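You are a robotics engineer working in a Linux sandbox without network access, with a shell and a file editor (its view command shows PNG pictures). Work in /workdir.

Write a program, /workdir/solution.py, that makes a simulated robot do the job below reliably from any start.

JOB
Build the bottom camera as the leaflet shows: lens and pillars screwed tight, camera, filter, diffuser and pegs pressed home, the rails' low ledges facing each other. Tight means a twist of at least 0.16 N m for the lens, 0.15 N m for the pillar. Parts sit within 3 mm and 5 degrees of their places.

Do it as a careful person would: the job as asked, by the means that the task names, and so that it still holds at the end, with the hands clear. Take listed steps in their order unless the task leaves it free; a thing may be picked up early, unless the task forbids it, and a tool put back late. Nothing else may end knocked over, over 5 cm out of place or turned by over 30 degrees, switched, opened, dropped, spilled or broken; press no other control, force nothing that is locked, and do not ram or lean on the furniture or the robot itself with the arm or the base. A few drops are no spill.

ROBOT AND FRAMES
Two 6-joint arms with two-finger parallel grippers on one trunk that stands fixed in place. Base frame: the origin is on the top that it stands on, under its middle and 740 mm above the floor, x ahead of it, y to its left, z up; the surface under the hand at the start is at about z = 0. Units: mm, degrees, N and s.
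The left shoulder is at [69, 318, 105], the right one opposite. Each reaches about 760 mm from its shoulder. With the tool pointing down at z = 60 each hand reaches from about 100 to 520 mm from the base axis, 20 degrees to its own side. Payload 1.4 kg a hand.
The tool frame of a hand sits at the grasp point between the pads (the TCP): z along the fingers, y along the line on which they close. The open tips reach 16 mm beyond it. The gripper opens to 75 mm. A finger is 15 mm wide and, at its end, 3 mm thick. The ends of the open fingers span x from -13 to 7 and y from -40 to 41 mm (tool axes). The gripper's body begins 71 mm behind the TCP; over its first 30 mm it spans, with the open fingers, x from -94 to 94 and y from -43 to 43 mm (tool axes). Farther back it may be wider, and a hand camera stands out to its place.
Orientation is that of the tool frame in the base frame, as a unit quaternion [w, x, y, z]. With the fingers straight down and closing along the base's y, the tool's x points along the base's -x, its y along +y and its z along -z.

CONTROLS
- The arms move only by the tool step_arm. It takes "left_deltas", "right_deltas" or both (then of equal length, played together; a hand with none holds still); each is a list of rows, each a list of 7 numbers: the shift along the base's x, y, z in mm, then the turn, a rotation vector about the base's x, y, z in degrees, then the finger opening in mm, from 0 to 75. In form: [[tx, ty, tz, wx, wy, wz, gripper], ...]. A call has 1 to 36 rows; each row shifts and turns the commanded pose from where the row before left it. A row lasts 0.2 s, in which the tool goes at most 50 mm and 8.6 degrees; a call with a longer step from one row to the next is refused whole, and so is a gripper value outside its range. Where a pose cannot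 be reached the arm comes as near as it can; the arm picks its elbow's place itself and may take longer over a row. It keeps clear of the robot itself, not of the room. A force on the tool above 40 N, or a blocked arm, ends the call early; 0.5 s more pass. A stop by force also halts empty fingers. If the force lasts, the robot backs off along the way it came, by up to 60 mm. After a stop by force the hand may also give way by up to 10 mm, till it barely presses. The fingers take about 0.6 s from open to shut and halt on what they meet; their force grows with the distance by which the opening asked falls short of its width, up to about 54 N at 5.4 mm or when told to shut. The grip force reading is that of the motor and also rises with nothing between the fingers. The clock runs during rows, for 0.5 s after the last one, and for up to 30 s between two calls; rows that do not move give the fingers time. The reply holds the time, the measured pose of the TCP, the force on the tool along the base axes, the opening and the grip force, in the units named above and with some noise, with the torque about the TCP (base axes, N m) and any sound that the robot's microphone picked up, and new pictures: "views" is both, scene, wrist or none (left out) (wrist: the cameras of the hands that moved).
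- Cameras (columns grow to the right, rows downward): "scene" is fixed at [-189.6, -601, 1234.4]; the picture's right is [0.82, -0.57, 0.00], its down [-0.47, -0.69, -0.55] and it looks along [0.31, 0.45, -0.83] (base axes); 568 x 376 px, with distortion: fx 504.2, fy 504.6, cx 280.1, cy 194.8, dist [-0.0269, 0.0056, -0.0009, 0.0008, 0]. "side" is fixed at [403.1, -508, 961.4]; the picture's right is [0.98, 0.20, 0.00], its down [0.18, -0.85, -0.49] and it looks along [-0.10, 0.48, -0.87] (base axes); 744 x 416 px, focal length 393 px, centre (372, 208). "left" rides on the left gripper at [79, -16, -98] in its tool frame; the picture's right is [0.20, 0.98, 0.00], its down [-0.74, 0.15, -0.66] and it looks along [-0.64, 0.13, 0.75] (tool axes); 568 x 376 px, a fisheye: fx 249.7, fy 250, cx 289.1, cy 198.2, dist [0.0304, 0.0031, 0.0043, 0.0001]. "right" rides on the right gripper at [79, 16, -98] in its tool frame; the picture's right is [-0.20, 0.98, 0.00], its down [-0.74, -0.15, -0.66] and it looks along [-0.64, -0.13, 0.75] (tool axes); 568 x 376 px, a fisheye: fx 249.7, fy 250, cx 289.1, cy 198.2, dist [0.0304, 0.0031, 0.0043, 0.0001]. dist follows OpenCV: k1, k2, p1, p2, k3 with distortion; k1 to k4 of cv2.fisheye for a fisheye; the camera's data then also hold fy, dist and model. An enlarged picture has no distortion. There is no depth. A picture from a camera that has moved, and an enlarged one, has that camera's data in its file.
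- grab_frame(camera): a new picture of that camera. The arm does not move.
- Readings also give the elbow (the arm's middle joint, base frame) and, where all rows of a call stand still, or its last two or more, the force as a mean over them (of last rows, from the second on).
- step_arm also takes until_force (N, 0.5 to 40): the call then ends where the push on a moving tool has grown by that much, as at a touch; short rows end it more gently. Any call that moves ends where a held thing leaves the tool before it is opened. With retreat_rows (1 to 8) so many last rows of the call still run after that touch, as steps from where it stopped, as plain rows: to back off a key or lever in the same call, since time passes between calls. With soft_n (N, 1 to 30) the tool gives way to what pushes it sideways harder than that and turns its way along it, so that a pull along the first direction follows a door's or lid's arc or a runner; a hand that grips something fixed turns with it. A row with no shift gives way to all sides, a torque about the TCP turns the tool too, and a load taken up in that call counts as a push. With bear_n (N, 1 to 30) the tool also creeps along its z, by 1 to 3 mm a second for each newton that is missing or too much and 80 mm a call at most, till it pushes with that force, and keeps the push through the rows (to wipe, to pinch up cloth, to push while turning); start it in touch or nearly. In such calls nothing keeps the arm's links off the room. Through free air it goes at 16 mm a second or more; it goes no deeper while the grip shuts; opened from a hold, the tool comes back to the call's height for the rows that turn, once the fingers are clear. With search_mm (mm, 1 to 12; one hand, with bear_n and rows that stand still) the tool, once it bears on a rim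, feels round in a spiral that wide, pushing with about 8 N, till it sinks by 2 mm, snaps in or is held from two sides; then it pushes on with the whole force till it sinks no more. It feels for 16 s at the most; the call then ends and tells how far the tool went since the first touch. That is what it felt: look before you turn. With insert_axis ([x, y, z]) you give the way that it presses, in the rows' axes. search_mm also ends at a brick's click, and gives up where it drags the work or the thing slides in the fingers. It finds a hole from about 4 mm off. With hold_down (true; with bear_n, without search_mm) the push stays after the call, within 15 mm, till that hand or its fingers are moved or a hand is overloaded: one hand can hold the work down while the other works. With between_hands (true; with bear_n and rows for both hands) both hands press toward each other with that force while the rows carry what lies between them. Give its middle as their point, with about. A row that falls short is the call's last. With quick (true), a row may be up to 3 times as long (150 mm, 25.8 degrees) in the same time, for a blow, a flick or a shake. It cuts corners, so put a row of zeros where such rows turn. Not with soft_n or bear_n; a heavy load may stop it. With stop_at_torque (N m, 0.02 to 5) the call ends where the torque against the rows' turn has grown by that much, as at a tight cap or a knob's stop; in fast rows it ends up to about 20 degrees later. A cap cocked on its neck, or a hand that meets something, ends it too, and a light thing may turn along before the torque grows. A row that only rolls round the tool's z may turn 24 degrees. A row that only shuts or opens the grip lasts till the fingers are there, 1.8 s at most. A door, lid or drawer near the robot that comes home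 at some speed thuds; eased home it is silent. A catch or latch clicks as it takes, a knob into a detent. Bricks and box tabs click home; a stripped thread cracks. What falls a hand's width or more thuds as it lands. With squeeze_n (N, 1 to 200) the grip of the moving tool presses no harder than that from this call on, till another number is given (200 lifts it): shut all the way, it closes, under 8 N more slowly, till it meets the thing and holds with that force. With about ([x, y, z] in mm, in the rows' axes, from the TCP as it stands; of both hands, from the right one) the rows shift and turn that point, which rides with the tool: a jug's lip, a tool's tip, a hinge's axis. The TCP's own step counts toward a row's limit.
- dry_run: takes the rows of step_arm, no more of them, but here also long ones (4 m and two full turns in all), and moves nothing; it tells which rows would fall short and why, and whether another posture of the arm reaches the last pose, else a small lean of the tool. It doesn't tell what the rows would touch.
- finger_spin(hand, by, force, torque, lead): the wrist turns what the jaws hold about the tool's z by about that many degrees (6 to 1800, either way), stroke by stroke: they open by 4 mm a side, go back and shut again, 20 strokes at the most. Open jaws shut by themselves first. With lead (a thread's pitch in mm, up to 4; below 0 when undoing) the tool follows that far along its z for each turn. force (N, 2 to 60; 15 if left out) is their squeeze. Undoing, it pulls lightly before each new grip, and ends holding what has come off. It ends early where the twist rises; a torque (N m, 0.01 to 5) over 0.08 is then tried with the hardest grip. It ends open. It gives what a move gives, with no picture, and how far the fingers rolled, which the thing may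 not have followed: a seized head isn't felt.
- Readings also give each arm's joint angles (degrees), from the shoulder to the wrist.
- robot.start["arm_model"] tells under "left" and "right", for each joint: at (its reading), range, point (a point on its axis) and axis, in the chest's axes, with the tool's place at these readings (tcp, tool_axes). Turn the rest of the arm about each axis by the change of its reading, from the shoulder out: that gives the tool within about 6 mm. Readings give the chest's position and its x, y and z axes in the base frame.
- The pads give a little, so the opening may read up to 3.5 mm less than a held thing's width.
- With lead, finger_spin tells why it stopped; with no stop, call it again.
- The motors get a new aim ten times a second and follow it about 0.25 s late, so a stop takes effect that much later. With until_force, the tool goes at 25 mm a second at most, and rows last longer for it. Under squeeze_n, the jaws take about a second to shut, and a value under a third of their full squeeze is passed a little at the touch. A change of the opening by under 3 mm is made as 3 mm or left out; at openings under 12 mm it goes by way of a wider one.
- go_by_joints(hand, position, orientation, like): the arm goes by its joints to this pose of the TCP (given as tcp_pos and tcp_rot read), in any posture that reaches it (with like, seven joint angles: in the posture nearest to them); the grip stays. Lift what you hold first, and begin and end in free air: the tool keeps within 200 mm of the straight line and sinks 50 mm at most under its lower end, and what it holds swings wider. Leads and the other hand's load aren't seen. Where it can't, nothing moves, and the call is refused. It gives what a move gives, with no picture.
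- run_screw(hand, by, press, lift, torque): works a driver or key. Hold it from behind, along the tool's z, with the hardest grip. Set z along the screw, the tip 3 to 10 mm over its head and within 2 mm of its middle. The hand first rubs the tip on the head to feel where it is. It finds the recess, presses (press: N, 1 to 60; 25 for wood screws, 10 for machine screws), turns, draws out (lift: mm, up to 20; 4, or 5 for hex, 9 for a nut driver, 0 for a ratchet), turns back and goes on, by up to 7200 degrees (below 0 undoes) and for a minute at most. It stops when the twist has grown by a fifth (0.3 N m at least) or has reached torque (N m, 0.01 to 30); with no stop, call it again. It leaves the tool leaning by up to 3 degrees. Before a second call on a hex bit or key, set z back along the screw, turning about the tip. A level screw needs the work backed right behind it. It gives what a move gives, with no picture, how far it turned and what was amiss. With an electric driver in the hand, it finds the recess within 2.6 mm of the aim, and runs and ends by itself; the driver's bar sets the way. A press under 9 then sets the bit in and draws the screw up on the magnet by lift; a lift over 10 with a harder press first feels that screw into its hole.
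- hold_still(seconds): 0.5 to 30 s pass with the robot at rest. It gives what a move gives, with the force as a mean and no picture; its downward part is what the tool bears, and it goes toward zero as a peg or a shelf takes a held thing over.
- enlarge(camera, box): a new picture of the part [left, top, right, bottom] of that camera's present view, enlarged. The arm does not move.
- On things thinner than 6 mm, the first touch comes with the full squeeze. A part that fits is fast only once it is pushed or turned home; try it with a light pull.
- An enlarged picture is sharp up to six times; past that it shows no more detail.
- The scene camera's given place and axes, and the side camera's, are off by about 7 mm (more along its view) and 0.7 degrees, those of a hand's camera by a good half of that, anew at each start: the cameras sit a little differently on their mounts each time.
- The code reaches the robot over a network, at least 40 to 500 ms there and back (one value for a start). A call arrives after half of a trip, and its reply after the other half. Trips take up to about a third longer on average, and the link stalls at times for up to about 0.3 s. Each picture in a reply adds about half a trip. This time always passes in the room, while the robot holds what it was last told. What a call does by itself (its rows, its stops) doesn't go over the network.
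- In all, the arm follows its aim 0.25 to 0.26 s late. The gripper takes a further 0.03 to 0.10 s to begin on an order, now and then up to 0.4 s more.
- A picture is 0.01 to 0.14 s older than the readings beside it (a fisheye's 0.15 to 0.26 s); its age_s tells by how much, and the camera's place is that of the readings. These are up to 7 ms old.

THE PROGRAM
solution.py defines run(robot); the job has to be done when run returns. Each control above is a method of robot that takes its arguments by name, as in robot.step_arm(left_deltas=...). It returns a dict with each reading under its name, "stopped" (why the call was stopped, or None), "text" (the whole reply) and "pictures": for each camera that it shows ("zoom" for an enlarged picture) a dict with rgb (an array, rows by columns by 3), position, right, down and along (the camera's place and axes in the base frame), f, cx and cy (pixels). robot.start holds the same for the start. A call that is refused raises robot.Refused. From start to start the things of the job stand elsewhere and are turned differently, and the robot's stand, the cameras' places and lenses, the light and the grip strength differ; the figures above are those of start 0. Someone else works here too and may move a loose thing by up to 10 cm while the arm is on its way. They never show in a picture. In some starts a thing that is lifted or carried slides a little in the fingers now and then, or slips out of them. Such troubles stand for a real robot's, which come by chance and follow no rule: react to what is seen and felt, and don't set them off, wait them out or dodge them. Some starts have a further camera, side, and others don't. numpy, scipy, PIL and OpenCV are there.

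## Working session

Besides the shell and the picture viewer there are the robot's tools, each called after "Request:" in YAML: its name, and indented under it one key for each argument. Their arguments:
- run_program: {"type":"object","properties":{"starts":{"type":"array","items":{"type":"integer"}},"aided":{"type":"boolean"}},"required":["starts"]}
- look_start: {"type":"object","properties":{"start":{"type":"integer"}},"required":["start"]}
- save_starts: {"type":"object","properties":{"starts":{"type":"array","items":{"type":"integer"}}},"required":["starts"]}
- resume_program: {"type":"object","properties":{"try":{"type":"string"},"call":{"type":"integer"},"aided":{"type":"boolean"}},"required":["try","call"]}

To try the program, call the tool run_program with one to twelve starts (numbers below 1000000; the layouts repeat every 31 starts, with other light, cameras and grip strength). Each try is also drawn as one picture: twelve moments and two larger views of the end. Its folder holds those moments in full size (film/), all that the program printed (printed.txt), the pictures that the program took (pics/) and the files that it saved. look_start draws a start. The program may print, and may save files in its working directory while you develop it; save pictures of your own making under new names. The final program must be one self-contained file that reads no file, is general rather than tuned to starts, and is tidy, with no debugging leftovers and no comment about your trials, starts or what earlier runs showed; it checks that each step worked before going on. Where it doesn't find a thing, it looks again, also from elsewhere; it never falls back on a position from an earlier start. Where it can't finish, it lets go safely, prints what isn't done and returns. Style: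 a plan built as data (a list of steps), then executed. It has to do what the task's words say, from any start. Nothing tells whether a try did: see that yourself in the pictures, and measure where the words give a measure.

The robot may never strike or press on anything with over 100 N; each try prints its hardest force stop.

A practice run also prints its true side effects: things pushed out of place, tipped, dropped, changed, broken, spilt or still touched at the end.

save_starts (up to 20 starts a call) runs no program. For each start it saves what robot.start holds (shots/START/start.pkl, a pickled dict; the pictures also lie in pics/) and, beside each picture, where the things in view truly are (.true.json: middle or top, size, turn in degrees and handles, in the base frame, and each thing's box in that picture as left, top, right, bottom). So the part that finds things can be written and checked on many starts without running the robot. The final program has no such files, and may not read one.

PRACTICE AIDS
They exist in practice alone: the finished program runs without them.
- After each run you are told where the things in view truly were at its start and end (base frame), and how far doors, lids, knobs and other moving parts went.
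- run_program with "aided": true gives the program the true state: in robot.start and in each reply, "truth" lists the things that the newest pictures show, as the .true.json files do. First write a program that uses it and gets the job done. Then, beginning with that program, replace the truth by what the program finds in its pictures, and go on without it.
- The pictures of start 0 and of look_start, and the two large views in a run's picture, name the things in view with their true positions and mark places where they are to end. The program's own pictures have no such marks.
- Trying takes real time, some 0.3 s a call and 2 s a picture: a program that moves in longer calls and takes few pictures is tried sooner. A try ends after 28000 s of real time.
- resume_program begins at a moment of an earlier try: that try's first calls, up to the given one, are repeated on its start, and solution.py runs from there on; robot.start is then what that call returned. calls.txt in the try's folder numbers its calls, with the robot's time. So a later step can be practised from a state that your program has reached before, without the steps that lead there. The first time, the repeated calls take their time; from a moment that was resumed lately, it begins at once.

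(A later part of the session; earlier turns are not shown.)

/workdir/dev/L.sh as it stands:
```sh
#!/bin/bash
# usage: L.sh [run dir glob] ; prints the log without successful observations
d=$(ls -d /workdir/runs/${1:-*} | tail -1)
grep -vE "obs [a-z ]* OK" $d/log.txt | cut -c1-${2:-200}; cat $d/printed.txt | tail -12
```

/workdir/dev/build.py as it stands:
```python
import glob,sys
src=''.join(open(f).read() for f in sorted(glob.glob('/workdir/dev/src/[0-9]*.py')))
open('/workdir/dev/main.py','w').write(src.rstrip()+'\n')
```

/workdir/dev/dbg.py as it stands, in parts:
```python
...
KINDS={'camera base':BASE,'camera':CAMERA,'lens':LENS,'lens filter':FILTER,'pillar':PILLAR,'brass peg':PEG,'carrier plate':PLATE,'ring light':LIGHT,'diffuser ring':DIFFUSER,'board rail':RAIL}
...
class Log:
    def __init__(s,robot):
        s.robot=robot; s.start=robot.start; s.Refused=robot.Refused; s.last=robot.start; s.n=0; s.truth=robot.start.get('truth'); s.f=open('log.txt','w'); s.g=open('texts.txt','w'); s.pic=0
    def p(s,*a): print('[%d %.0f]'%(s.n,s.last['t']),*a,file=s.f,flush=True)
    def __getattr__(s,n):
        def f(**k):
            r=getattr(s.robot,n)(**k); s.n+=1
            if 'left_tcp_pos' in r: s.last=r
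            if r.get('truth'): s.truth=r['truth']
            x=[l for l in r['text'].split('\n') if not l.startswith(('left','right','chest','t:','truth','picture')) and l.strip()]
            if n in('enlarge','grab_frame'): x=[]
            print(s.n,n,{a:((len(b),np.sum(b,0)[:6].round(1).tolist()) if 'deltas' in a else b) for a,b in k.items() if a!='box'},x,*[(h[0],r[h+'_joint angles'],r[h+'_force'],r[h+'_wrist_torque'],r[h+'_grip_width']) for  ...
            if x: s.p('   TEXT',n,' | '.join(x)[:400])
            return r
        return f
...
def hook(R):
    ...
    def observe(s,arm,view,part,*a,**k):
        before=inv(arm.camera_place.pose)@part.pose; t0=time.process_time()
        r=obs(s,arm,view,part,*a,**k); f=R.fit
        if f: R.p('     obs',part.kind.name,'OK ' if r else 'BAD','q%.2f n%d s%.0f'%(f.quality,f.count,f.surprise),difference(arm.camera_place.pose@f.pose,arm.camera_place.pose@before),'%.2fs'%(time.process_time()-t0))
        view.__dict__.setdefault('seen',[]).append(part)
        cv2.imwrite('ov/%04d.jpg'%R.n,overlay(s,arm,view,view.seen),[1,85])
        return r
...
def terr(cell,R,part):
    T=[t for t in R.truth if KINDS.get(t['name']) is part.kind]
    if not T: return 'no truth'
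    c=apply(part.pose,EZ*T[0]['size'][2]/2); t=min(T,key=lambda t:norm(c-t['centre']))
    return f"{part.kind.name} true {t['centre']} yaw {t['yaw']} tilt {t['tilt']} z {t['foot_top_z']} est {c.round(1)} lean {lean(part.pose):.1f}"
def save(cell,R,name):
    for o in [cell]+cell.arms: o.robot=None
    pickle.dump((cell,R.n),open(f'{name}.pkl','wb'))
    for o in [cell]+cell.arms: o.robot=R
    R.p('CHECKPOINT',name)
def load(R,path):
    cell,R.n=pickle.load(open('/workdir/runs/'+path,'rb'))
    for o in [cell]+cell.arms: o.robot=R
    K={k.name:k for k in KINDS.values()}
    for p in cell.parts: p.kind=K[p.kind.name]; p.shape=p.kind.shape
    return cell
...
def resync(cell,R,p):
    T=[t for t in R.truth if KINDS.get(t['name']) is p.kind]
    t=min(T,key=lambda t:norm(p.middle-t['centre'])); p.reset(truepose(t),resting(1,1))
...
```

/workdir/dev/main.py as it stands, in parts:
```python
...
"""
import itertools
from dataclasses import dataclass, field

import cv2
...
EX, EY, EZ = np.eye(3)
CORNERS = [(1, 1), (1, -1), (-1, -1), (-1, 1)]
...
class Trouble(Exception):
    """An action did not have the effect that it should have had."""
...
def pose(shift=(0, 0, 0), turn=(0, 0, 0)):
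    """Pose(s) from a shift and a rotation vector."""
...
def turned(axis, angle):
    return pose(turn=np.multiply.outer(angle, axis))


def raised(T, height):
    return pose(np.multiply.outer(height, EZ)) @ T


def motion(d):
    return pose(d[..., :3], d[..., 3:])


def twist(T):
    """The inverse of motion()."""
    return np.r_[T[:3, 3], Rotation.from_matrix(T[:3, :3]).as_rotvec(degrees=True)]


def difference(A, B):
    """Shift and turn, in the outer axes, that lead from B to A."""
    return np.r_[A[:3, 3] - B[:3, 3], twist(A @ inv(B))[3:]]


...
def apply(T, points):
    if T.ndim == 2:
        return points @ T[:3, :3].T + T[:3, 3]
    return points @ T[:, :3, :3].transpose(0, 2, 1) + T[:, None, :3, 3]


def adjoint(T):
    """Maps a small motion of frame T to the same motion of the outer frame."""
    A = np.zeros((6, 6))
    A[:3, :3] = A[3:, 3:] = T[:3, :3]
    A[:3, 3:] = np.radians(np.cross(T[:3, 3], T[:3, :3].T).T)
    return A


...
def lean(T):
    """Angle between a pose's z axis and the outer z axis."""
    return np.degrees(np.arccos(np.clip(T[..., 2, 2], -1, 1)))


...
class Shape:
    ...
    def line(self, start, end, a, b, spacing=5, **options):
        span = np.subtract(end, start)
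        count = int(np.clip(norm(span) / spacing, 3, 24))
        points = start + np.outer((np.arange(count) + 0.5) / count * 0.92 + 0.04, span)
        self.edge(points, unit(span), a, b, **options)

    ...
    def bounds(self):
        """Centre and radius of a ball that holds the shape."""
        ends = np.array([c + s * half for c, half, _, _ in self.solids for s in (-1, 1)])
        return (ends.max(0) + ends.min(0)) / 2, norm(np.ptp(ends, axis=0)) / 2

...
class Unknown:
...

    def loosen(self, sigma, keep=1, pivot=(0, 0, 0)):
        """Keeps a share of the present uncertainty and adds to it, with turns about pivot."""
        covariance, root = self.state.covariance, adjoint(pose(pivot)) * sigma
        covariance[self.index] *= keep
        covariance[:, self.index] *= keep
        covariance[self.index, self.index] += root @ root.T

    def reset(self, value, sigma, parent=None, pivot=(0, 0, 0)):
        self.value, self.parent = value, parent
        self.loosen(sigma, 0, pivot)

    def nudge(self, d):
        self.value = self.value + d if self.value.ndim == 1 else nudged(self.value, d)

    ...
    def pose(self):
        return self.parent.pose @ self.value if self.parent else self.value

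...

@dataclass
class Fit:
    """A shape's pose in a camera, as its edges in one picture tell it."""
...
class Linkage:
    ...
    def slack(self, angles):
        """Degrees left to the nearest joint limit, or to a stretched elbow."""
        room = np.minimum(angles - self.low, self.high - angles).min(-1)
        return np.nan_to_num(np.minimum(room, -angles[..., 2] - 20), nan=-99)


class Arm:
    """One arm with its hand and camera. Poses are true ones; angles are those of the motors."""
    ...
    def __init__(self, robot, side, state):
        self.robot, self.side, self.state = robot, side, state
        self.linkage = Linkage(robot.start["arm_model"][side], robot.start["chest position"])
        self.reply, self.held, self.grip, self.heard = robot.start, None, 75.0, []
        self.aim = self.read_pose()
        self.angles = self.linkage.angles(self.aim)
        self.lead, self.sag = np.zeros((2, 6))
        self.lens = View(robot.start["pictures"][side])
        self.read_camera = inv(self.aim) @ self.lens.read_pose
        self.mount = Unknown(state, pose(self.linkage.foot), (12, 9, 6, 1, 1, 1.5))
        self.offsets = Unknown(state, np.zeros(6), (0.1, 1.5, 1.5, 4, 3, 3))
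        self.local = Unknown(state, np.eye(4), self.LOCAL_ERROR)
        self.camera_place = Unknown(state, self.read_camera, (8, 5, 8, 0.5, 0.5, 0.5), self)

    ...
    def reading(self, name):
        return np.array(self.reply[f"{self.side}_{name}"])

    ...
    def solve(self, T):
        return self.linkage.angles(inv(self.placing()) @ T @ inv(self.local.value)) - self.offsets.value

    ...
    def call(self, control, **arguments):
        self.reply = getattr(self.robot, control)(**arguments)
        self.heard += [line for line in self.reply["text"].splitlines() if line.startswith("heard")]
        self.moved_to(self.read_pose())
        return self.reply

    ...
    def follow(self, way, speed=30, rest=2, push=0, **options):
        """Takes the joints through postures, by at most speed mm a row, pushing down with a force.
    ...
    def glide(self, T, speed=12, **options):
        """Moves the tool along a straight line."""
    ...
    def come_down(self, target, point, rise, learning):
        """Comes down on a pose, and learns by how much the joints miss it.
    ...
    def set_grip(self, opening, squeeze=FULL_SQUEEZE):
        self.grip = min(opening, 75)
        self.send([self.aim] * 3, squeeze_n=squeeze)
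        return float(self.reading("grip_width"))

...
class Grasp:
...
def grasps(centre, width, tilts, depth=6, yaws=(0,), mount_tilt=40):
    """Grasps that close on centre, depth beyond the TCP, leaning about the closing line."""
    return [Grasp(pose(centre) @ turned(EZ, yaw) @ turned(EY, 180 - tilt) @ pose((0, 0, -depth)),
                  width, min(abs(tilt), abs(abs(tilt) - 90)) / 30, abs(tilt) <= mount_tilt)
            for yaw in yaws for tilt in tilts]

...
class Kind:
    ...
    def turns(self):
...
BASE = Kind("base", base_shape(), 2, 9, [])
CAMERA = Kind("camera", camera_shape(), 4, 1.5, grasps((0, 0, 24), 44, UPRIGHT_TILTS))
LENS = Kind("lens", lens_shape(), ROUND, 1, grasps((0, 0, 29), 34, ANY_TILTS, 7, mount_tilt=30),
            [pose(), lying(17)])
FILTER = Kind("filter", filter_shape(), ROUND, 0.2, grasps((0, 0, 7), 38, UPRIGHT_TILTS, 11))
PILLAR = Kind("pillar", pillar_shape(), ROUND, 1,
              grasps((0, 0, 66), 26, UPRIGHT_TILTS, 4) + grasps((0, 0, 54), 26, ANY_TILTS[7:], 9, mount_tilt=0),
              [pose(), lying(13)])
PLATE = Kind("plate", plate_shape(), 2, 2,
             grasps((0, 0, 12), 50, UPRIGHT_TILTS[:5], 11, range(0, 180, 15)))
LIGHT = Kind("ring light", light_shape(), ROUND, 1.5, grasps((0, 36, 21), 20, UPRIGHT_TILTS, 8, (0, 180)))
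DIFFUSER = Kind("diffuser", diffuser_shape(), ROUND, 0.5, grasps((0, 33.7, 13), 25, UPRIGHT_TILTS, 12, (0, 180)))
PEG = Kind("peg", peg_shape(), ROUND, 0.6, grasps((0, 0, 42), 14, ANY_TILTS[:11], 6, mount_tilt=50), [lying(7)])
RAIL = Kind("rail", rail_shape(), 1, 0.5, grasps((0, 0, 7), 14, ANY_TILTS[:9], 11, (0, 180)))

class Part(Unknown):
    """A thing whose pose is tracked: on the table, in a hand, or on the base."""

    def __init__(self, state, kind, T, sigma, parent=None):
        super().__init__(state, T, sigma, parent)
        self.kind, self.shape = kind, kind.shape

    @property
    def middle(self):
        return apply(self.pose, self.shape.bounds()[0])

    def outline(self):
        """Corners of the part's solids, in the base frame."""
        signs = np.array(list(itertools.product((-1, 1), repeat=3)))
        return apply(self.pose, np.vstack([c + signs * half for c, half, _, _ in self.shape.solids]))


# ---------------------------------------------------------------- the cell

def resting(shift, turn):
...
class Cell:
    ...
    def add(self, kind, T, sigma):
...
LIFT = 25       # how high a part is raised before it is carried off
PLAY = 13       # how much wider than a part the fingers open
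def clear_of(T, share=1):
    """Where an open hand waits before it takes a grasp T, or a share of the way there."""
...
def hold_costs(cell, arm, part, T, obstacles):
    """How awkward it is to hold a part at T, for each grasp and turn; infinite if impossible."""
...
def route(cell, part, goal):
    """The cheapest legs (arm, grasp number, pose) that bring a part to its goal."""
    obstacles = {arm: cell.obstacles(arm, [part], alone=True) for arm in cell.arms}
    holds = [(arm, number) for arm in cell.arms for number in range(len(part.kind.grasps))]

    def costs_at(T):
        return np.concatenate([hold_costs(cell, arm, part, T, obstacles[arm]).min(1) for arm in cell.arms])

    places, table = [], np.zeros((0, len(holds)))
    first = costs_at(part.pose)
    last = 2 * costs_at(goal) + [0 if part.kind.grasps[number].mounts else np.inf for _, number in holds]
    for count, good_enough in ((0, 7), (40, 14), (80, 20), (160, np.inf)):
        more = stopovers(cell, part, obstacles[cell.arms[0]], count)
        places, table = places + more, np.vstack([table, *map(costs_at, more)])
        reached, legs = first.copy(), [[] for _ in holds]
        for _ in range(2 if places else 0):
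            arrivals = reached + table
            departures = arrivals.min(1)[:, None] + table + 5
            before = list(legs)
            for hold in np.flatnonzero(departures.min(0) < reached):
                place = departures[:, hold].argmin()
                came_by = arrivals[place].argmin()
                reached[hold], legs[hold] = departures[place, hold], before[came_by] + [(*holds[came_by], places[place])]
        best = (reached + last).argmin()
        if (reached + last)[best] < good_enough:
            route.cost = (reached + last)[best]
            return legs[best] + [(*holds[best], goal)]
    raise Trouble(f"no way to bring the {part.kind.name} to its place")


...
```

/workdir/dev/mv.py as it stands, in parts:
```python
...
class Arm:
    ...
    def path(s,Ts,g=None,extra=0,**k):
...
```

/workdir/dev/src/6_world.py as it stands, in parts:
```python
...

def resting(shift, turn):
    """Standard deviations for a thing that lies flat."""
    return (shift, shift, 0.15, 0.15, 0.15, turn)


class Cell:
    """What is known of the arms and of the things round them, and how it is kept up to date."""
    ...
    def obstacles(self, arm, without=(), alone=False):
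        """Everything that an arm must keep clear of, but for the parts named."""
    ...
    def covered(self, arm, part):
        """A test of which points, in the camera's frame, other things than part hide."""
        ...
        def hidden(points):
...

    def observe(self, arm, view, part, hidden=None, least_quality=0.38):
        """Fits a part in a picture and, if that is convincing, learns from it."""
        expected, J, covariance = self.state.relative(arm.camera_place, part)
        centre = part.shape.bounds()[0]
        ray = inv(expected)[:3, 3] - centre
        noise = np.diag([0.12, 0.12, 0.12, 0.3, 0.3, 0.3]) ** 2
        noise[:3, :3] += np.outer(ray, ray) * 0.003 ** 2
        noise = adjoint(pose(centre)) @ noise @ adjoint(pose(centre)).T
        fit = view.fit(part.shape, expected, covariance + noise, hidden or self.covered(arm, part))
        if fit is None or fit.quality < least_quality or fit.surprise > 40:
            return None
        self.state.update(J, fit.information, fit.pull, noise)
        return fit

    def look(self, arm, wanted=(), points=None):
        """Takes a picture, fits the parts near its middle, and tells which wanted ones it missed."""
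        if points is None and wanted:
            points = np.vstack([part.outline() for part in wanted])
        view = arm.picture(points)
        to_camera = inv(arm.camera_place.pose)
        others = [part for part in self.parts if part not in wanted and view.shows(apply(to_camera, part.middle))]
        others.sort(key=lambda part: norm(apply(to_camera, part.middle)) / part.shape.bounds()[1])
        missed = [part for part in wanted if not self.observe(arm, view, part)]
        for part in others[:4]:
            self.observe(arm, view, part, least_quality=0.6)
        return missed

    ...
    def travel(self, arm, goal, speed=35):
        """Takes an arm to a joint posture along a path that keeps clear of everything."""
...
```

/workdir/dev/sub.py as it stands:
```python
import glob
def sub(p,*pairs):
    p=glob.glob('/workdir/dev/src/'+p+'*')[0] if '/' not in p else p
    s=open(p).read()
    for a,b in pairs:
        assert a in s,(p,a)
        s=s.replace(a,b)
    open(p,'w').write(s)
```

```bash
cd /workdir; tail -12 runs/023_start0/log.txt | cut -c1-200; tail -9 runs/023_start0/texts.txt | cut -c1-250; python mont.py 3,500,500 $(ls runs/023_start0/ov/* | tail -3)
```

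```text
[283 530]      obs pillar OK  q0.75 n105 s0 [ 0.24 -0.13 -0.14 -0.09  0.02 -0.  ] 0.02s
[283 530]      obs base OK  q0.52 n163 s1 [-0.07  0.45  0.17  0.21 -0.04  0.19] 0.02s
[283 530]      obs rail OK  q0.87 n167 s2 [ 0.33 -0.71 -0.74 -0.04 -0.17  0.04] 0.02s
[283 530]      obs camera OK  q0.82 n51 s1 [-0.09 -0.26 -0.06 -0.13  0.17  0.21] 0.03s
[283 530]      obs diffuser BAD q0.55 n108 s1 [ 0.16 -0.08 -0.21 -0.2  -0.23  0.01] 0.03s
[283 530]       miss [ 1.45 -1.12 -0.88  0.14 -0.1   0.03] sag [ 0.1   0.53  0.06  0.18 -0.05 -0.35]
[284 533] ROUTE [('left', 17, array([ 205.,   39.,   17.,  102.,   41., -102.])), ('right', 8, array([129., -87.,   0.,   0.,   0., 173.])), ('left', 1, array([321., 129.,  56.,  -0.,   0., -90.]))] 1
[288 548]      obs lens OK  q0.62 n142 s3 [ 1.8   0.8   0.1  -0.45 -0.34  0.17] 0.19s
[290 550]      obs lens OK  q0.65 n142 s4 [-0.6   0.85  0.33  0.05  0.01  0.36] 0.40s
[292 553]      obs lens OK  q0.66 n140 s5 [-0.76  1.07  0.08 -0.18 -0.13 -0.01] 0.43s
[292 553]       miss [ 2.05 -2.87 -3.51 -0.01 -0.23 -0.02] sag [ 0.06  0.25  0.39 -0.47  0.15 -0.01]
[294 556]      obs lens BAD q0.33 n140 s23 [ 1.88  1.3   0.22  0.05 -0.01  0.24] 0.43s
286 step_arm {'left_deltas': (36, [-105.6, 333.0, -17.0, 30.9, -48.2, 230.7])} [] ('l', [-62.7, -5.3, 0.0, 111.5, 64.6, 111.9, 71.8], [-2.4, -2.9, -2.6], [0.06, -0.01, 0.05], 46.7)
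287 step_arm {'left_deltas': (6, [67.2, -0.2, -49.3, -22.8, -10.0, -10.4])} [] ('l', [-62.0, 16.7, 0.0, 99.2, 68.6, 91.6, 62.6], [-3.3, -3.4, -2.0], [0.04, 0.02, 0.01], 46.7)
288 enlarge {'camera': 'left'} []
289 step_arm {'left_deltas': (7, [-3.1, 0.9, -29.1, -0.4, -0.0, 0.9])} [] ('l', [-62.2, 18.4, 0.0, 101.9, 63.9, 91.3, 62.2], [1.1, -0.5, 1.4], [-0.03, 0.07, 0.04], 46.7)
290 enlarge {'camera': 'left'} []
291 step_arm {'left_deltas': (7, [0.6, 2.7, -13.5, 1.6, -0.6, 1.4])} [] ('l', [-62.2, 20.1, 0.0, 105.4, 58.9, 91.3, 62.6], [3.0, 3.2, -0.4], [0.01, 0.07, -0.03], 46.7)
292 enlarge {'camera': 'left'} []
293 step_arm {'left_deltas': (7, [-1.0, 1.7, 2.9, 0.2, 0.0, 0.1])} [] ('l', [-62.4, 19.9, 0.0, 104.6, 59.6, 91.6, 62.5], [1.7, 3.9, 0.0], [-0.03, 0.06, -0.05], 46.7)
294 enlarge {'camera': 'left'} []
```

View /workdir/pics/m.png

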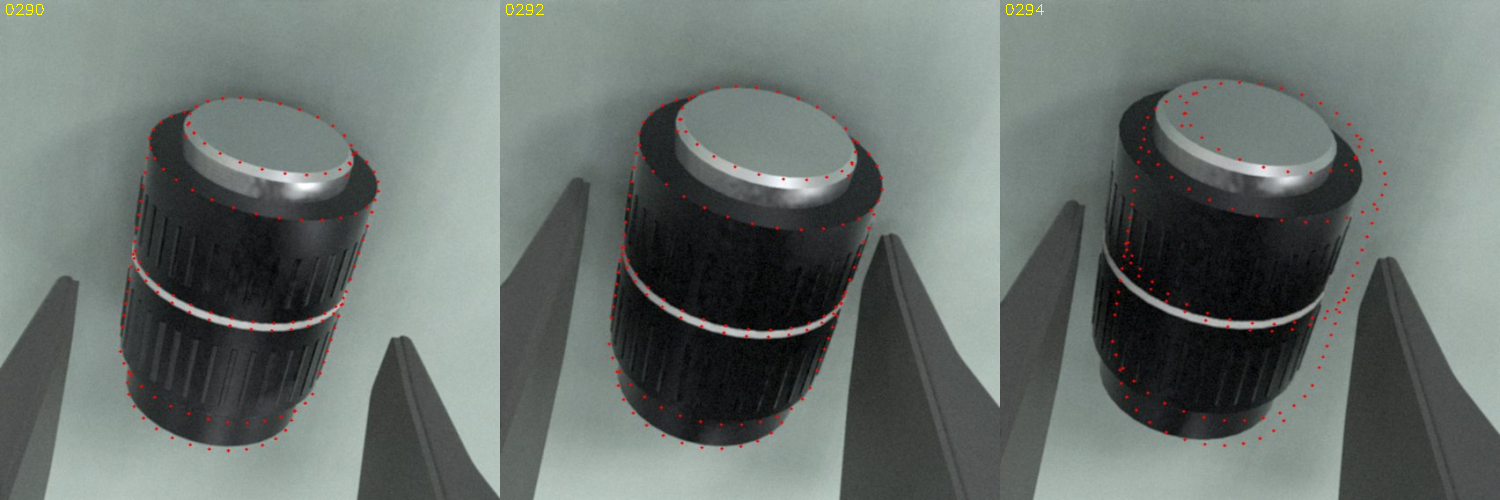

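```bash
cd /workdir/dev; python - <<'E'
from sub import sub
sub('3_vision',
('''    def loosen(self, sigma, keep=1, pivot=(0, 0, 0)):
        """Keeps a share of the present uncertainty and adds to it, with turns about pivot."""
        covariance, root = self.state.covariance, adjoint(pose(pivot)) * sigma
        covariance[self.index] *= keep
        covariance[:, self.index] *= keep
        covariance[self.index, self.index] += root @ root.T

    def reset(self, value, sigma, parent=None, pivot=(0, 0, 0)):
        self.value, self.parent = value, parent
        self.loosen(sigma, 0, pivot)
''','''    def spread(self, sigma):
        """The covariance that goes with six standard deviations."""
        return np.diag(np.square(sigma))

    def loosen(self, sigma, keep=1):
        """Keeps a share of the present uncertainty and adds to it."""
        covariance = self.state.covariance
        covariance[self.index] *= keep
        covariance[:, self.index] *= keep
        covariance[self.index, self.index] += self.spread(sigma)

    def reset(self, value, sigma, parent=None):
        self.value, self.parent = value, parent
        self.loosen(sigma, 0)
'''))
sub('5_parts',
('''    def __init__(self, state, kind, T, sigma, parent=None):
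        super().__init__(state, T, sigma, parent)
        self.kind, self.shape = kind, kind.shape
''','''    def __init__(self, state, kind, T, sigma, parent=None):
        self.kind, self.shape = kind, kind.shape
        super().__init__(state, T, sigma, parent)

    def spread(self, sigma):
        """In a hand the part turns about the pads, elsewhere about its middle."""
        pivot = 8 * EZ if isinstance(self.parent, Arm) else apply(self.value, self.shape.bounds()[0])
        root = adjoint(pose(pivot - self.value[:3, 3])) * sigma
        return root @ root.T

    def play(self):
        """By how much the part may move unseen: in a hand, on the assembly, or on the table."""
        if isinstance(self.parent, Arm):
            return 4, 0.4, 4, 1.5, 9, 4
        return (1.5, 1.5, 3, 2.5, 2.5, 3) if self.parent else resting(7, 9)
'''),
('''class Part(Unknown):''','''def resting(shift, turn):
    """Standard deviations for a thing that lies flat."""
    return shift, shift, 0.15, 0.15, 0.15, turn


class Part(Unknown):'''))
sub('6_world',
('''def resting(shift, turn):
    """Standard deviations for a thing that lies flat."""
    return (shift, shift, 0.15, 0.15, 0.15, turn)


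''',''),
('''    def observe(self, arm, view, part, hidden=None, least_quality=0.38):
        """Fits a part in a picture and, if that is convincing, learns from it."""
''','''    def observe(self, arm, view, part, hidden=None, least_quality=0.38, play=None):
        """Fits a part in a picture and, if that is convincing, learns from it.

        Where the fit is doubtful, it tries whether the part has moved by about play."""
'''),
('''        fit = view.fit(part.shape, expected, covariance + noise, hidden or self.covered(arm, part))
''','''        hidden = hidden or self.covered(arm, part)
        fit = view.fit(part.shape, expected, covariance + noise, hidden)
        if play and fit and (fit.quality < 0.55 or fit.surprise > 15):
            moved = J[:, part.index] @ part.spread(play) @ J[:, part.index].T
            other = view.fit(part.shape, expected, covariance + noise + moved, hidden)
            if other and other.quality > max(0.45, fit.quality + 0.1 - 0.005 * fit.surprise):
                part.loosen(play)
                fit = other
'''),
('''        missed = [part for part in wanted if not self.observe(arm, view, part)]
''','''        missed = [part for part in wanted if not self.observe(arm, view, part, play=part.play())]
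'''))
sub('4_arm',('''self.reply, self.held, self.grip, self.heard = robot.start, None, 75.0, []''','''self.reply, self.held, self.grasp, self.grip, self.heard = robot.start, None, None, 75.0, []'''),
('''        self.heard += [line for line in self.reply["text"].splitlines() if line.startswith("heard")]
''','''        for line in self.reply["text"].splitlines():
            self.heard += re.findall(r"snap|pop|crack|thud", line) if line.startswith("heard") else []
'''))
sub('1_geo',('import itertools\n','import itertools\nimport re\n'))
sub('5_parts',('@dataclass\nclass Grasp','@dataclass(eq=False)\nclass Grasp'),('@dataclass\nclass Kind','@dataclass(eq=False)\nclass Kind'))
sub('7_route',
('''    """The cheapest legs (arm, grasp number, pose) that bring a part to its goal."""''','''    """The cheapest legs (arm, grasp, pose) that bring a part to its goal."""'''),
('''    holds = [(arm, number) for arm in cell.arms for number in range(len(part.kind.grasps))]
''','''    holds = list(itertools.product(cell.arms, part.kind.grasps))
'''),
('''    first = costs_at(part.pose)
    last = 2 * costs_at(goal) + [0 if part.kind.grasps[number].mounts else np.inf for _, number in holds]
''','''    if isinstance(part.parent, Arm):
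        first = np.array([0 if arm.held is part and arm.grasp is grasp else np.inf for arm, grasp in holds])
    else:
        first = costs_at(part.pose)
    last = 2 * costs_at(goal) + [0 if grasp.mounts else np.inf for _, grasp in holds]
'''))
E
cat > src/8_hand.py <<'E'
# ---------------------------------------------------------------- handling

PARKED = {"left": np.array([60, 110, -100, 30, 0, 0.0]), "right": np.array([-60, 110, -100, 30, 0, 0.0])}


def park(cell, arms):
    for arm in arms:
        if np.abs(arm.angles - PARKED[arm.side]).max() > 5:
            cell.travel(arm, PARKED[arm.side])


def make_room(cell, arm):
    park(cell, [other for other in cell.arms if other is not arm])


def easiest_turn(cell, arm, part, grasp, T):
    """Of the turns that leave a part at T looking the same, the best one for a given grasp."""
    costs = hold_costs(cell, arm, part, T, cell.obstacles(arm, [part]))[part.kind.grasps.index(grasp)]
    if not np.isfinite(costs.min()):
        raise Trouble(f"the {part.kind.name} can't be held there")
    rolls = arm.solve(T @ part.kind.turns @ grasp.tool)[:, 5]
    return part.kind.turns[np.argmin(costs + np.nan_to_num(np.abs(rolls - arm.angles[5])) / 200)]


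def see(cell, arm, part, *others):
    """Looks at a part, which has to show, and at others, which may be hidden."""
    if arm.held and arm.reading("grip_width") < arm.grasp.width - 6:
        raise Trouble(f"the {arm.held.kind.name} has slipped out of the hand")
    if not part.parent and lean(part.pose) > 45:
        part.loosen(resting(0.8, 0.8))
    if part in cell.look(arm, [part, *others]) and part in cell.look(arm, [part, *others]):
        raise Trouble(f"the {part.kind.name} is not where it was")


def home_in(cell, arm, target, point, watched, tolerance, rise=8, tries=8):
    """Looks and comes down until a point of the tool is at the pose that target() gives."""
    for attempt in range(tries + 1):
        see(cell, arm, *watched)
        miss = difference(arm.pose @ pose(point), target() @ pose(point))
        cell.robot.p('      miss', miss, 'sag', arm.sag)
        if attempt == tries or norm(miss * (1, 1, 0.5, 0.3, 0.3, 0.2)) < tolerance * (1 + 0.06 * attempt):
            return
        arm.come_down(target(), point, rise, 0.5 if attempt else 0.8)


def approach(cell, arm, part, grasp):
    """Brings the open hand round a part."""
    make_room(cell, arm)
    arm.set_grip(grasp.width + PLAY)
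    cell.travel(arm, arm.solve(clear_of(part.pose @ grasp.tool)))
    see(cell, arm, part)
    arm.glide(clear_of(part.pose @ grasp.tool, 0.5), 8)
    home_in(cell, arm, lambda: raised(part.pose @ grasp.tool, 0.5), 8 * EZ, [part], 1.5, rise=6, tries=4)


def shut(arm, part, grasp, squeeze=Arm.FULL_SQUEEZE):
    if not -5 < arm.set_grip(0, squeeze) - grasp.width < 3:
        raise Trouble(f"the {part.kind.name} is not between the fingers")


def pick(cell, arm, part, grasp):
    part.value = part.value @ easiest_turn(cell, arm, part, grasp, part.pose)
    approach(cell, arm, part, grasp)
    shut(arm, part, grasp)
    offset = twist(inv(arm.pose) @ part.pose @ grasp.tool) * (1, 0, 1, 0, 1, 0)
    part.reset(motion(offset) @ inv(grasp.tool), (1, 0.5, 1, 0.7, 1, 1), arm)
    arm.held, arm.grasp = part, grasp
    arm.glide(raised(arm.pose, LIFT))
    see(cell, arm, part)


def draw_back(arm, grasp):
    arm.set_grip(grasp.width + PLAY)
    arm.sag[:] = 0
    arm.glide(clear_of(arm.pose))


def set_down(cell, arm, T):
    """Rests the held part on the table."""
    part = arm.held
    T = T @ easiest_turn(cell, arm, part, arm.grasp, T)

    def target(height):
        return raised(T, height) @ inv(part.value)

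    cell.travel(arm, arm.solve(target(LIFT)))
    home_in(cell, arm, lambda: target(6), part.value[:3, 3], [part], 2, tries=3)
    arm.glide(target(-1), 4, push=part.kind.weight + 2)
    T[:2, 3] = part.pose[:2, 3]
    arm.held = None
    part.reset(T, resting(1.5, 2))
    draw_back(arm, arm.grasp)
    see(cell, arm, part)


def fetch(cell, part, goal):
    """Gets a part into a hand that can mount it at goal, and returns that arm."""
    legs = route(cell, part, goal)
    cell.robot.p('ROUTE', part.kind.name, [(a.side, part.kind.grasps.index(g), twist(T).round()) for a, g, T in legs], round(route.cost, 1))
    for arm, grasp, T in legs:
        if arm.held is not part:
            pick(cell, arm, part, grasp)
        if T is goal:
            return arm
        set_down(cell, arm, T)


E
cat > src/90_mount.py <<'E'
# ---------------------------------------------------------------- mounting

@dataclass(eq=False)
class Step:
    """One part's place in the assembly, and how it is fixed there."""
    kind: Kind
    on: Kind            # what carries it
    place: np.ndarray   # its final pose on that
    free: float         # from this height above its place on, it touches nothing
    seat: float = 0     # at this height it rests before it is fixed
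    fix: object = None
    thread: float = 0   # degrees from the start of its thread to the end


FEELING = [(0, 0), (0, 0), (1.5, 0), (-1.5, 0), (0, 1.5), (0, -1.5), (3, 0), (-3, 0)]
STROKE_STEP = 7.5
STROKE_TURNS = turned(EZ, -np.arange(0, 720, STROKE_STEP))
TIGHT = 0.26        # twist read at the wrist, the wrist's own friction included
PAD_FRICTION = 0.38


def lower_in(cell, arm, step, support):
    """Lowers the held part into its seat; where it doesn't sink, tries again a little aside."""
    part = arm.held
    place = step.place @ easiest_turn(cell, arm, part, arm.grasp, support.pose @ step.place)
    point, watched = part.value[:3, 3], [part, support]

    def target(height, aside=(0, 0)):
        return support.pose @ place @ pose((*aside, height)) @ inv(part.value)

    cell.travel(arm, arm.solve(target(step.free + 16)))
    for aside in FEELING:
        home_in(cell, arm, lambda: target(step.free + 3, aside), point, watched, 0.7)
        cell.robot.rel(part, support.pose @ place, 'hover')
        arm.glide(target(step.seat, aside), 3, rest=0)
        arm.glide(target(step.seat, aside), 3, push=part.kind.weight + 4)
        part.loosen((0.7, 0.2, 0.7, 0.5, 1, 0.5))
        see(cell, arm, *watched)
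        T = inv(support.pose @ place) @ part.pose
        cell.robot.rel(part, support.pose @ place, 'down')
        if T[2, 3] < step.seat + 2 and lean(T) < 3.5 and norm(T[:2, 3]) < 4:
            arm.held = None
            part.reset(place @ pose(step.seat * EZ), (0.4, 0.4, 0.5, 0.4, 0.4, 0.5), support)
            return
        arm.glide(target(step.free + 6), 6)
    raise Trouble(f"the {part.kind.name} doesn't go into its seat")


def bear_down(arm):
    """Pushes ever harder until a snap is heard, and tells whether it was."""
    arm.heard.clear()
    posture = arm.angles.copy()
    for force in (10, 16, 22, 27, 31, 34):
        arm.follow([posture], 5, push=force)
        cell_log(arm, force)
        if "snap" in arm.heard:
            break
    arm.follow([posture], 8, push=2)
    return arm.heard[-1:] == ["snap"]


def cell_log(arm, force):
    arm.robot.p('   PUSH', force, arm.reading('force'), arm.pose[:3, 3], arm.heard)


def press(cell, arm, part, step):
    if not bear_down(arm):
        raise Trouble(f"the {part.kind.name} doesn't snap home")
    part.nudge(np.r_[-step.seat * EZ, 0, 0, 0])


def strokes(cell, arm, part, grasp):
    """The unbroken runs of clockwise turns through which a hand can keep a grasp on a part."""
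    angles = arm.solve(part.pose @ STROKE_TURNS @ grasp.tool)
    good = arm.linkage.slack(angles) > 5
    if good.any():
        gaps = arm.gaps(angles[good], cell.obstacles(arm, [part], alone=True), grasp.width + PLAY)
        good[good] = np.minimum(*gaps) > 3
    return [list(run) for free, run in itertools.groupby(range(len(good)), good.__getitem__) if free]


def screw(cell, arm, part, step):
    """Turns a part home, stroke by stroke. The grip is just so hard that it slips once it is tight."""
    grasp, turned_by, slip = arm.grasp, 0, 0.32
    run = next((run for run in strokes(cell, arm, part, grasp) if run[0] == 0), [0])
    choices = [(hand, hold, way) for hand in cell.arms for hold in part.kind.grasps if hold.mounts
               for way in strokes(cell, hand, part, hold)]
    if not choices:
        raise Trouble(f"the {part.kind.name} can't be turned")
    best = max(choices, key=lambda choice: len(choice[2]) - 5 * choice[1].cost
               + 5 * (choice[0] is arm) + 3 * (choice[1] is grasp))
    while True:
        shut(arm, part, grasp, slip / PAD_FRICTION / grasp.width * 1000)
        arm.heard.clear()
        arm.follow(arm.solve(part.pose @ STROKE_TURNS[run] @ grasp.tool), 40, rest=3, push=3)
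        twist_read = arm.reading("wrist_torque")[2]
        turned_by += (len(run) - 1) * STROKE_STEP
        part.value[2, 3] = step.place[2, 3] + step.seat * max(0, 1 - turned_by / step.thread)
        part.loosen((0, 0, 0.5, 0, 0, 0))
        cell.robot.p('   STROKE', turned_by, twist_read, arm.reading('force'), arm.heard, cell.robot.tr(part), cell.robot.tr(part.parent))
        if "pop" in arm.heard:
            arm.set_grip(0)
            bear_down(arm)
        elif turned_by > step.thread:
            if twist_read > TIGHT:
                arm.grasp = grasp
                return arm
            slip *= 1.15
        if turned_by > 1.8 * step.thread:
            raise Trouble(f"the {part.kind.name} doesn't get tight")
        if best[:2] == (arm, grasp):
            arm.set_grip(grasp.width + PLAY)
            back = sorted({i % (len(STROKE_TURNS) // 2) for i in best[2]} & set(), reverse=True)
            way = best[2][:np.argmin(norm(arm.solve(part.pose @ STROKE_TURNS[best[2]] @ grasp.tool) - arm.angles, axis=1)) + 1]
            arm.follow(arm.solve(part.pose @ STROKE_TURNS[way[::-1]] @ grasp.tool), 45, rest=1)
            run = best[2]
            home_in(cell, arm, lambda: part.pose @ STROKE_TURNS[run[0]] @ grasp.tool, 8 * EZ,
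                    [part, part.parent], 1.5, rise=5, tries=3)
        else:
            draw_back(arm, grasp)
            arm, grasp, run = best
            start = Grasp(STROKE_TURNS[run[0]] @ grasp.tool, grasp.width, 0, True)
            approach(cell, arm, part, start)


def mount(cell, step, part, support):
    arm = fetch(cell, part, support.pose @ step.place)
    lower_in(cell, arm, step, support)
    if step.fix:
        arm = step.fix(cell, arm, part, step) or arm
    draw_back(arm, arm.grasp)
    part.loosen((1, 1, 1.5, 1, 1, 1))
    see(cell, arm, part, support)
    cell.robot.rel(part, support.pose @ step.place, 'END')


E
python - <<'E'
from sub import sub
sub('90_mount',("            back = sorted({i % (len(STROKE_TURNS) // 2) for i in best[2]} & set(), reverse=True)\n",""))
sub('/workdir/dev/dbg.py',
("    def __getattr__(s,n):","""    def tr(s,p): return terr(None,s,p).split(' est')[0]
    def rel(s,p,goal,tag=''): s.p('   REL',tag,twist(inv(goal)@p.pose),s.tr(p))
    def __getattr__(s,n):"""),
("""    return f"{part.kind.name} true {t['centre']} yaw {t['yaw']} tilt {t['tilt']} z {t['foot_top_z']} est""","""    I=lambda v:np.array(v,int).tolist()
    return f"{part.kind.name} {I(t['centre'])} yaw {I(t['yaw'])} tilt {t['tilt']} z {I(t['foot_top_z'])} est"""),
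("[t for t in R.truth if KINDS.get(t['name']) is part.kind]","[t for t in R.truth or [] if KINDS.get(t['name']) is part.kind]"))
E
python build.py; cd ..; cat > solution.py <<'E'
import sys; sys.path.insert(0,'/workdir/dev')
from dbg import *
def run(robot):
    R=Log(robot); hook(R); cell=load(R,'014_start0/c3.pkl')
    for a in cell.arms: a.lead=np.zeros(6); a.heard=[]; a.grasp=None
    base,cam=part(cell,'base'),part(cell,'camera')
    cam.reset(pose((0,0,14)),[.3]*6,base)
    cell.add(PEG,pose((468,350.5,6)),resting(1,1))
    PLAN=[Step(LENS,CAMERA,pose((0,0,41)),4,3.3,screw,1080),
      Step(FILTER,LENS,pose((0,0,40)),8,1.2,press),
      *[Step(PILLAR,BASE,pose((72*a,54*b,14)),12,5,screw,1440) for a,b in CORNERS],
      Step(PLATE,BASE,pose((0,0,94)),13),
      Step(LIGHT,PLATE,pose((0,0,6)),10),
      Step(DIFFUSER,LIGHT,pose((0,0,20)),8,1.2,press),
      *[Step(PEG,PLATE,pose((64*a,28*b,-2)),8,1.2,press) for a,b in CORNERS],
      *[Step(RAIL,PLATE,turned(EZ,y)@pose((0,28,56)),9) for y in (0,180)]]
    done=[]
    for i,step in enumerate(PLAN):
        sup=part(cell,step.on.name)
        p=min([p for p in cell.parts if p.kind is step.kind and p not in done],key=lambda p:norm(p.middle-sup.middle)); done.append(p)
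        R.p('STEP',step.kind.name)
        try: mount(cell,step,p,sup)
        except Trouble as e:
            R.p('TROUBLE',e)
            for a in cell.arms:
                if np.abs(a.angles-PARKED[a.side]).max()>5:
                    a.follow([a.angles],5); a.held=None; draw_back(a,a.grasp)
            if p.parent is not sup: resync(cell,R,p); R.p(R.tr(p)); 
            if p.parent is not sup and step.kind in (LENS,PILLAR,PLATE,LIGHT): return
        save(cell,R,'d%d'%i)
E
```

```text
(no output)
```

Request:
resume_program:
  try: "014_start0"
  call: 116
  aided: true

```text
start 0: the program crashed; ended at 327 s after 83 calls; force stops 0; side effects: none; picture: runs/024_start0/film.png
truly, at the start (base frame, mm): camera base middle [321.0, 129.0, 13.0], turned -90.0 degrees; carrier plate middle [341.0, -121.0, 22.0], turned -67.0 degrees; ring light middle [210.0, -368.0, 14.0], turned 118.0 degrees; board rail middle [193.0, 178.0, 8.0], turned -90.0 degrees; board rail middle [459.0, 91.0, 8.0], turned -78.0 degrees; camera middle [274.0, 295.0, 23.0], turned 29.0 degrees; lens middle [226.0, 567.0, 17.0], turned 123.0 degrees; lens filter middle [264.0, 483.0, 6.0], turned 12.0 degrees; pillar middle [265.0, 375.0, 13.0], turned 160.0 degrees; pillar middle [360.0, 367.0, 13.0], turned 99.0 degrees; pillar middle [73.0, 484.0, 13.0], turned -133.0 degrees; pillar middle [442.0, 599.0, 13.0], turned 156.0 degrees; diffuser ring middle [559.0, -111.0, 8.0], turned -87.0 degrees; brass peg middle [447.0, 499.0, 40.0], turned -82.0 degrees; brass peg middle [454.0, 450.0, 40.0], turned -82.0 degrees; brass peg middle [461.0, 400.0, 40.0], turned -82.0 degrees
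truly, at the end (base frame, mm): camera base middle [321.0, 129.0, 13.0], turned -90.0 degrees; carrier plate middle [341.0, -121.0, 22.0], turned -67.0 degrees; ring light middle [210.0, -368.0, 14.0], turned 118.0 degrees; board rail middle [193.0, 178.0, 8.0], turned -90.0 degrees; board rail middle [459.0, 91.0, 8.0], turned -78.0 degrees; camera middle [320.0, 145.0, 47.0], turned -27.0 degrees; lens middle [320.0, 145.0, 92.0], turned -143.0 degrees; lens filter middle [264.0, 483.0, 6.0], turned 12.0 degrees; pillar middle [265.0, 375.0, 13.0], turned 160.0 degrees; pillar middle [360.0, 367.0, 13.0], turned 99.0 degrees; pillar middle [73.0, 484.0, 13.0], turned -133.0 degrees; pillar middle [442.0, 599.0, 13.0], turned 156.0 degrees; diffuser ring middle [559.0, -111.0, 8.0], turned -87.0 degrees; brass peg middle [447.0, 499.0, 40.0], turned -82.0 degrees; brass peg middle [454.0, 450.0, 40.0], turned -82.0 degrees; brass peg middle [461.0, 400.0, 40.0], turned -82.0 degrees
Traceback (most recent call last):
  File "solution.py", line 22, in run
    try: mount(cell,step,p,sup)
         ~~~~~^^^^^^^^^^^^^^^^^
  File "/workdir/dev/main.py", line 1383, in mount
    arm = step.fix(cell, arm, part, step) or arm
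          ~~~~~~~~^^^^^^^^^^^^^^^^^^^^^^^
  File "/workdir/dev/main.py", line 1373, in screw
    draw_back(arm, grasp)
    ~~~~~~~~~^^^^^^^^^^^^
  File "/workdir/dev/main.py", line 1222, in draw_back
    arm.glide(clear_of(arm.pose))
    ~~~~~~~~~^^^^^^^^^^^^^^^^^^^^
  File "/workdir/dev/main.py", line 784, in glide
    raise Trouble("a straight move is out of reach")
main.Trouble: a straight move is out of reach

During handling of the above exception, another exception occurred:

Traceback (most recent call last):
  File "solution.py", line 27, in run
    a.follow([a.angles],5); a.held=None; draw_back(a,a.grasp)
                                         ~~~~~~~~~^^^^^^^^^^^
  File "/workdir/dev/main.py", line 1222, in draw_back
    arm.glide(clear_of(arm.pose))
    ~~~~~~~~~^^^^^^^^^^^^^^^^^^^^
  File "/workdir/dev/main.py", line 784, in glide
    raise Trouble("a straight move is out of reach")
main.Trouble: a straight move is out of reach
```

```bash
cd /workdir; dev/L.sh 024* 200 | grep -vE "obs |miss|ST gripped|CHECK"
```

```text
[116 183] STEP lens
[116 183] ROUTE lens [('left', 18, array([216., -30.,  17., -93.,  50.,  93.])), ('left', 8, array([ 157.,  428.,    0.,   -0.,   -0., -154.])), ('left', 1, array([320., 129.,  55.,   0.,  -0., -90.])
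[176 295]    TEXT step_arm heard: pop
[191 314]    REL hover [ 0.06 -0.04  4.11  0.19 -1.43 -0.54] lens [330, 128, 98] yaw -109 tilt 7 z [72, 125]
[194 317]    REL down [ 0.08 -0.04  3.99  0.12 -1.31 -0.52] lens [330, 130, 96] yaw -108 tilt 9 z [69, 124]
[196 322]    STROKE 37.5 0.06 [ 2.2 -0.8  1.2] [] lens [329, 138, 95] yaw -144 tilt 10 z [68, 122] camera [323, 143, 50] yaw -28 tilt 10 z [23, 76]
[197 324] TROUBLE a straight move is out of reach
  File "<frozen runpy>", line 88, in _run_code
  File "solution.py", line 27, in run
    a.follow([a.angles],5); a.held=None; draw_back(a,a.grasp)
                                         ~~~~~~~~~^^^^^^^^^^^
  File "/workdir/dev/main.py", line 1222, in draw_back
    arm.glide(clear_of(arm.pose))
    ~~~~~~~~~^^^^^^^^^^^^^^^^^^^^
  File "/workdir/dev/main.py", line 784, in glide
    raise Trouble("a straight move is out of reach")
main.Trouble: a straight move is out of reach
```

```bash
cd /workdir; awk -F'[][ ]' '$2>=172' runs/024_start0/log.txt | grep -vE "obs (rail|diff|plate)" | cut -c1-150; sed -n '/^17[2-9] /p;/^18[0-3] /p' runs/024_start0/texts.txt | grep -v enlarge | cut -c1-230;  python mont.py 4,400,400 $(ls runs/024_start0/ov/* | awk -F/ '$4>="0173"' | head -8)
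```

```text
[173 288]      obs lens OK  q0.60 n126 s0 [ 0.25  0.11  0.19  0.04 -0.61 -0.02] 0.19s
[175 292]      obs lens OK  q0.65 n126 s0 [ 0.13 -0.03 -0.18  0.02  0.   -0.01] 0.03s
[175 292]      obs camera OK  q0.79 n75 s5 [ 1.95  1.2  -0.42  0.07 -0.62 -0.08] 0.32s
[175 292]      obs base OK  q0.70 n95 s1 [ 0.01  0.17 -0.36  0.18 -0.12 -0.07] 0.02s
[175 292]       miss [-0.03 -0.7  11.4  -0.27  0.27 -0.19] sag [0. 0. 0. 0. 0. 0.]
[176 295]    TEXT step_arm heard: pop
[177 295]      obs lens OK  q0.56 n130 s0 [-1.74  1.39  0.21  1.92  2.92  0.53] 0.18s
[177 295]      obs camera OK  q0.90 n52 s0 [-0.06  0.26  0.25  0.15  0.11  0.13] 0.02s
[177 295]      obs base BAD q0.53 n85 s0 [ 0.07 -0.15  0.01 -0.11 -0.06  0.05] 0.03s
[177 295]       miss [-0.17 -0.06 -3.49 -0.04  0.56 -0.56] sag [-0.01  0.42  0.11 -0.15  0.23 -0.36]
[179 298]      obs lens OK  q0.63 n126 s0 [ 0.46 -0.24 -0.07 -0.67 -1.13 -0.26] 0.14s
[179 298]      obs camera OK  q0.76 n51 s9 [0.21 0.07 1.14 0.39 0.38 0.24] 0.02s
[179 298]      obs base BAD q0.57 n87 s3 [-0.22  0.27 -0.33  0.18 -0.14 -0.  ] 0.02s
[179 298]       miss [-0.58  0.18 -1.91 -0.32 -0.01  0.15] sag [ 0.01  0.47  0.21 -0.24  0.26 -0.26]
[181 300]      obs lens OK  q0.63 n126 s0 [ 0.37 -0.2   0.   -0.63 -1.1  -0.24] 0.14s
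[181 300]      obs camera OK  q0.78 n51 s10 [0.04 0.1  1.47 0.31 0.39 0.21] 0.02s
[181 300]      obs base BAD q0.59 n87 s16 [-0.53  0.56 -0.82  0.3  -0.16 -0.01] 0.02s
[181 300]       miss [-0.32  0.1  -1.54 -0.77 -1.11 -0.11] sag [ 0.03  0.56  0.19 -0.2   0.32 -0.19]
[183 303]      obs lens OK  q0.63 n126 s0 [-0.02  0.05  0.05  0.03  0.   -0.03] 0.02s
[183 303]      obs camera OK  q0.92 n61 s2 [-0.21  0.56  3.68  0.67  1.4   0.62] 0.12s
[183 303]      obs base OK  q0.68 n87 s3 [-0.01  0.62 -0.55  0.36 -0.21 -0.01] 0.02s
[183 303]       miss [-0.12 -0.   -2.82 -0.89 -1.2  -0.69] sag [-0.11  0.56  0.09 -0.15  0.6  -0.29]
[185 305]      obs lens OK  q0.60 n126 s0 [ 0.03 -0.03 -0.02 -0.01  0.01 -0.01] 0.02s
[185 305]      obs camera OK  q0.91 n68 s2 [-0.07  0.51  3.89  1.05  1.21  0.44] 0.13s
[185 305]      obs base BAD q0.55 n87 s1 [-0.23 -0.09 -0.39  0.02 -0.13 -0.12] 0.02s
[185 305]       miss [-0.2   0.08 -2.76 -1.02 -1.23 -0.53] sag [-0.05  0.55 -0.   -0.12  0.59 -0.29]
[187 308]      obs lens OK  q0.67 n127 s0 [-0.01 -0.03 -0.03 -0.04  0.1  -0.05] 0.02s
[187 308]      obs camera OK  q0.94 n68 s3 [0.78 2.43 2.46 1.45 1.01 0.51] 0.56s
[187 308]      obs base BAD q0.56 n83 s1 [-0.06  0.06 -0.45  0.07 -0.07 -0.21] 0.02s
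[187 308]       miss [-0.21  0.15 -2.82 -0.89 -1.08 -0.6 ] sag [ 0.02  0.61 -0.02 -0.15  0.35 -0.28]
[189 311]      obs lens OK  q0.66 n126 s0 [-0.   -0.01 -0.03 -0.    0.    0.01] 0.02s
[189 311]      obs camera OK  q0.93 n69 s2 [1.23 1.26 1.56 1.1  0.84 0.77] 0.13s
[189 311]      obs base BAD q0.59 n79 s1 [ 0.21  0.13 -0.48  0.1  -0.14 -0.18] 0.02s
[189 311]       miss [-0.19  0.16 -2.92 -0.89 -1.07 -0.56] sag [ 0.07  0.67  0.05 -0.36  0.21 -0.16]
[191 314]      obs lens OK  q0.61 n127 s0 [-0.03 -0.03 -0.   -0.08  0.08 -0.02] 0.02s
[191 314]      obs camera OK  q0.90 n68 s4 [1.24 2.1  3.2  0.89 0.99 0.8 ] 0.14s
[191 314]      obs base OK  q0.68 n75 s3 [-0.18  0.93 -0.35  0.02  0.11  0.03] 0.02s
[191 314]       miss [-0.27  0.2  -2.89 -0.87 -1.15 -0.56] sag [-0.01  0.62  0.07 -0.46  0.15 -0.11]
[191 314]    REL hover [ 0.06 -0.04  4.11  0.19 -1.43 -0.54] lens [330, 128, 98] yaw -109 tilt 7 z [72, 125]
[194 317]      obs lens OK  q0.65 n127 s0 [-0.02 -0.06 -0.02 -0.08  0.07  0.01] 0.42s
[194 317]      obs camera OK  q0.90 n72 s5 [-2.33  3.32 -1.12  1.    1.68  0.83] 0.45s
[194 317]      obs base BAD q0.60 n68 s1 [ 0.16 -0.26  0.09 -0.03  0.   -0.17] 0.02s
[194 317]    REL down [ 0.08 -0.04  3.99  0.12 -1.31 -0.52] lens [330, 130, 96] yaw -108 tilt 9 z [69, 124]
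[196 322]    STROKE 37.5 0.06 [ 2.2 -0.8  1.2] [] lens [329, 138, 95] yaw -144 tilt 10 z [68, 122] camera [323, 143, 50] yaw -28 tilt 10 z [23, 76]
[197 324] TROUBLE a straight move is out of reach
172 step_arm {'left_deltas': (6, [3.6, 3.3, 36.0, 1.3, -1.5, 0.1])} [] ('l', [-44.1, -21.6, 0.0, 136.3, 62.5, 82.9, -45.6], [1.2, -1.0, -2.8], [0.03, 0.03, 0.05], 32.9)
174 step_arm {'left_deltas': (17, [157.3, -276.8, 37.3, 4.8, 1.6, -42.1])} [] ('l', [32.3, 12.8, 0.0, 94.0, 68.1, 88.4, -11.3], [0.8, -0.2, 0.7], [-0.03, 0.07, 0.05], 32.9)
176 step_arm {'left_deltas': (6, [0.9, 0.6, -5.3, -0.6, -1.3, 1.1])} ['heard: pop'] ('l', [32.3, 13.4, 0.0, 96.7, 65.3, 88.5, -11.7], [3.7, -2.9, -0.7], [0.01, 0.06, -0.08], 32.9)
178 step_arm {'left_deltas': (7, [-0.1, 0.4, 3.0, 0.1, -0.4, 0.5])} [] ('l', [32.3, 13.0, 0.0, 96.6, 65.5, 88.7, -10.9], [4.1, -1.7, -0.4], [-0.02, 0.1, -0.1], 32.9)
180 step_arm {'left_deltas': (7, [0.6, -0.2, 1.5, 0.3, 0.2, -0.0])} [] ('l', [32.4, 13.5, 0.0, 95.7, 66.4, 88.9, -10.8], [4.7, -1.6, -1.9], [-0.02, 0.02, -0.08], 32.9)
182 step_arm {'left_deltas': (7, [0.9, -0.2, 1.5, 0.9, 1.3, 0.2])} [] ('l', [32.0, 15.1, 0.0, 93.3, 68.5, 88.4, -11.1], [4.7, -1.8, 0.0], [-0.06, 0.08, -0.05], 32.9)
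```

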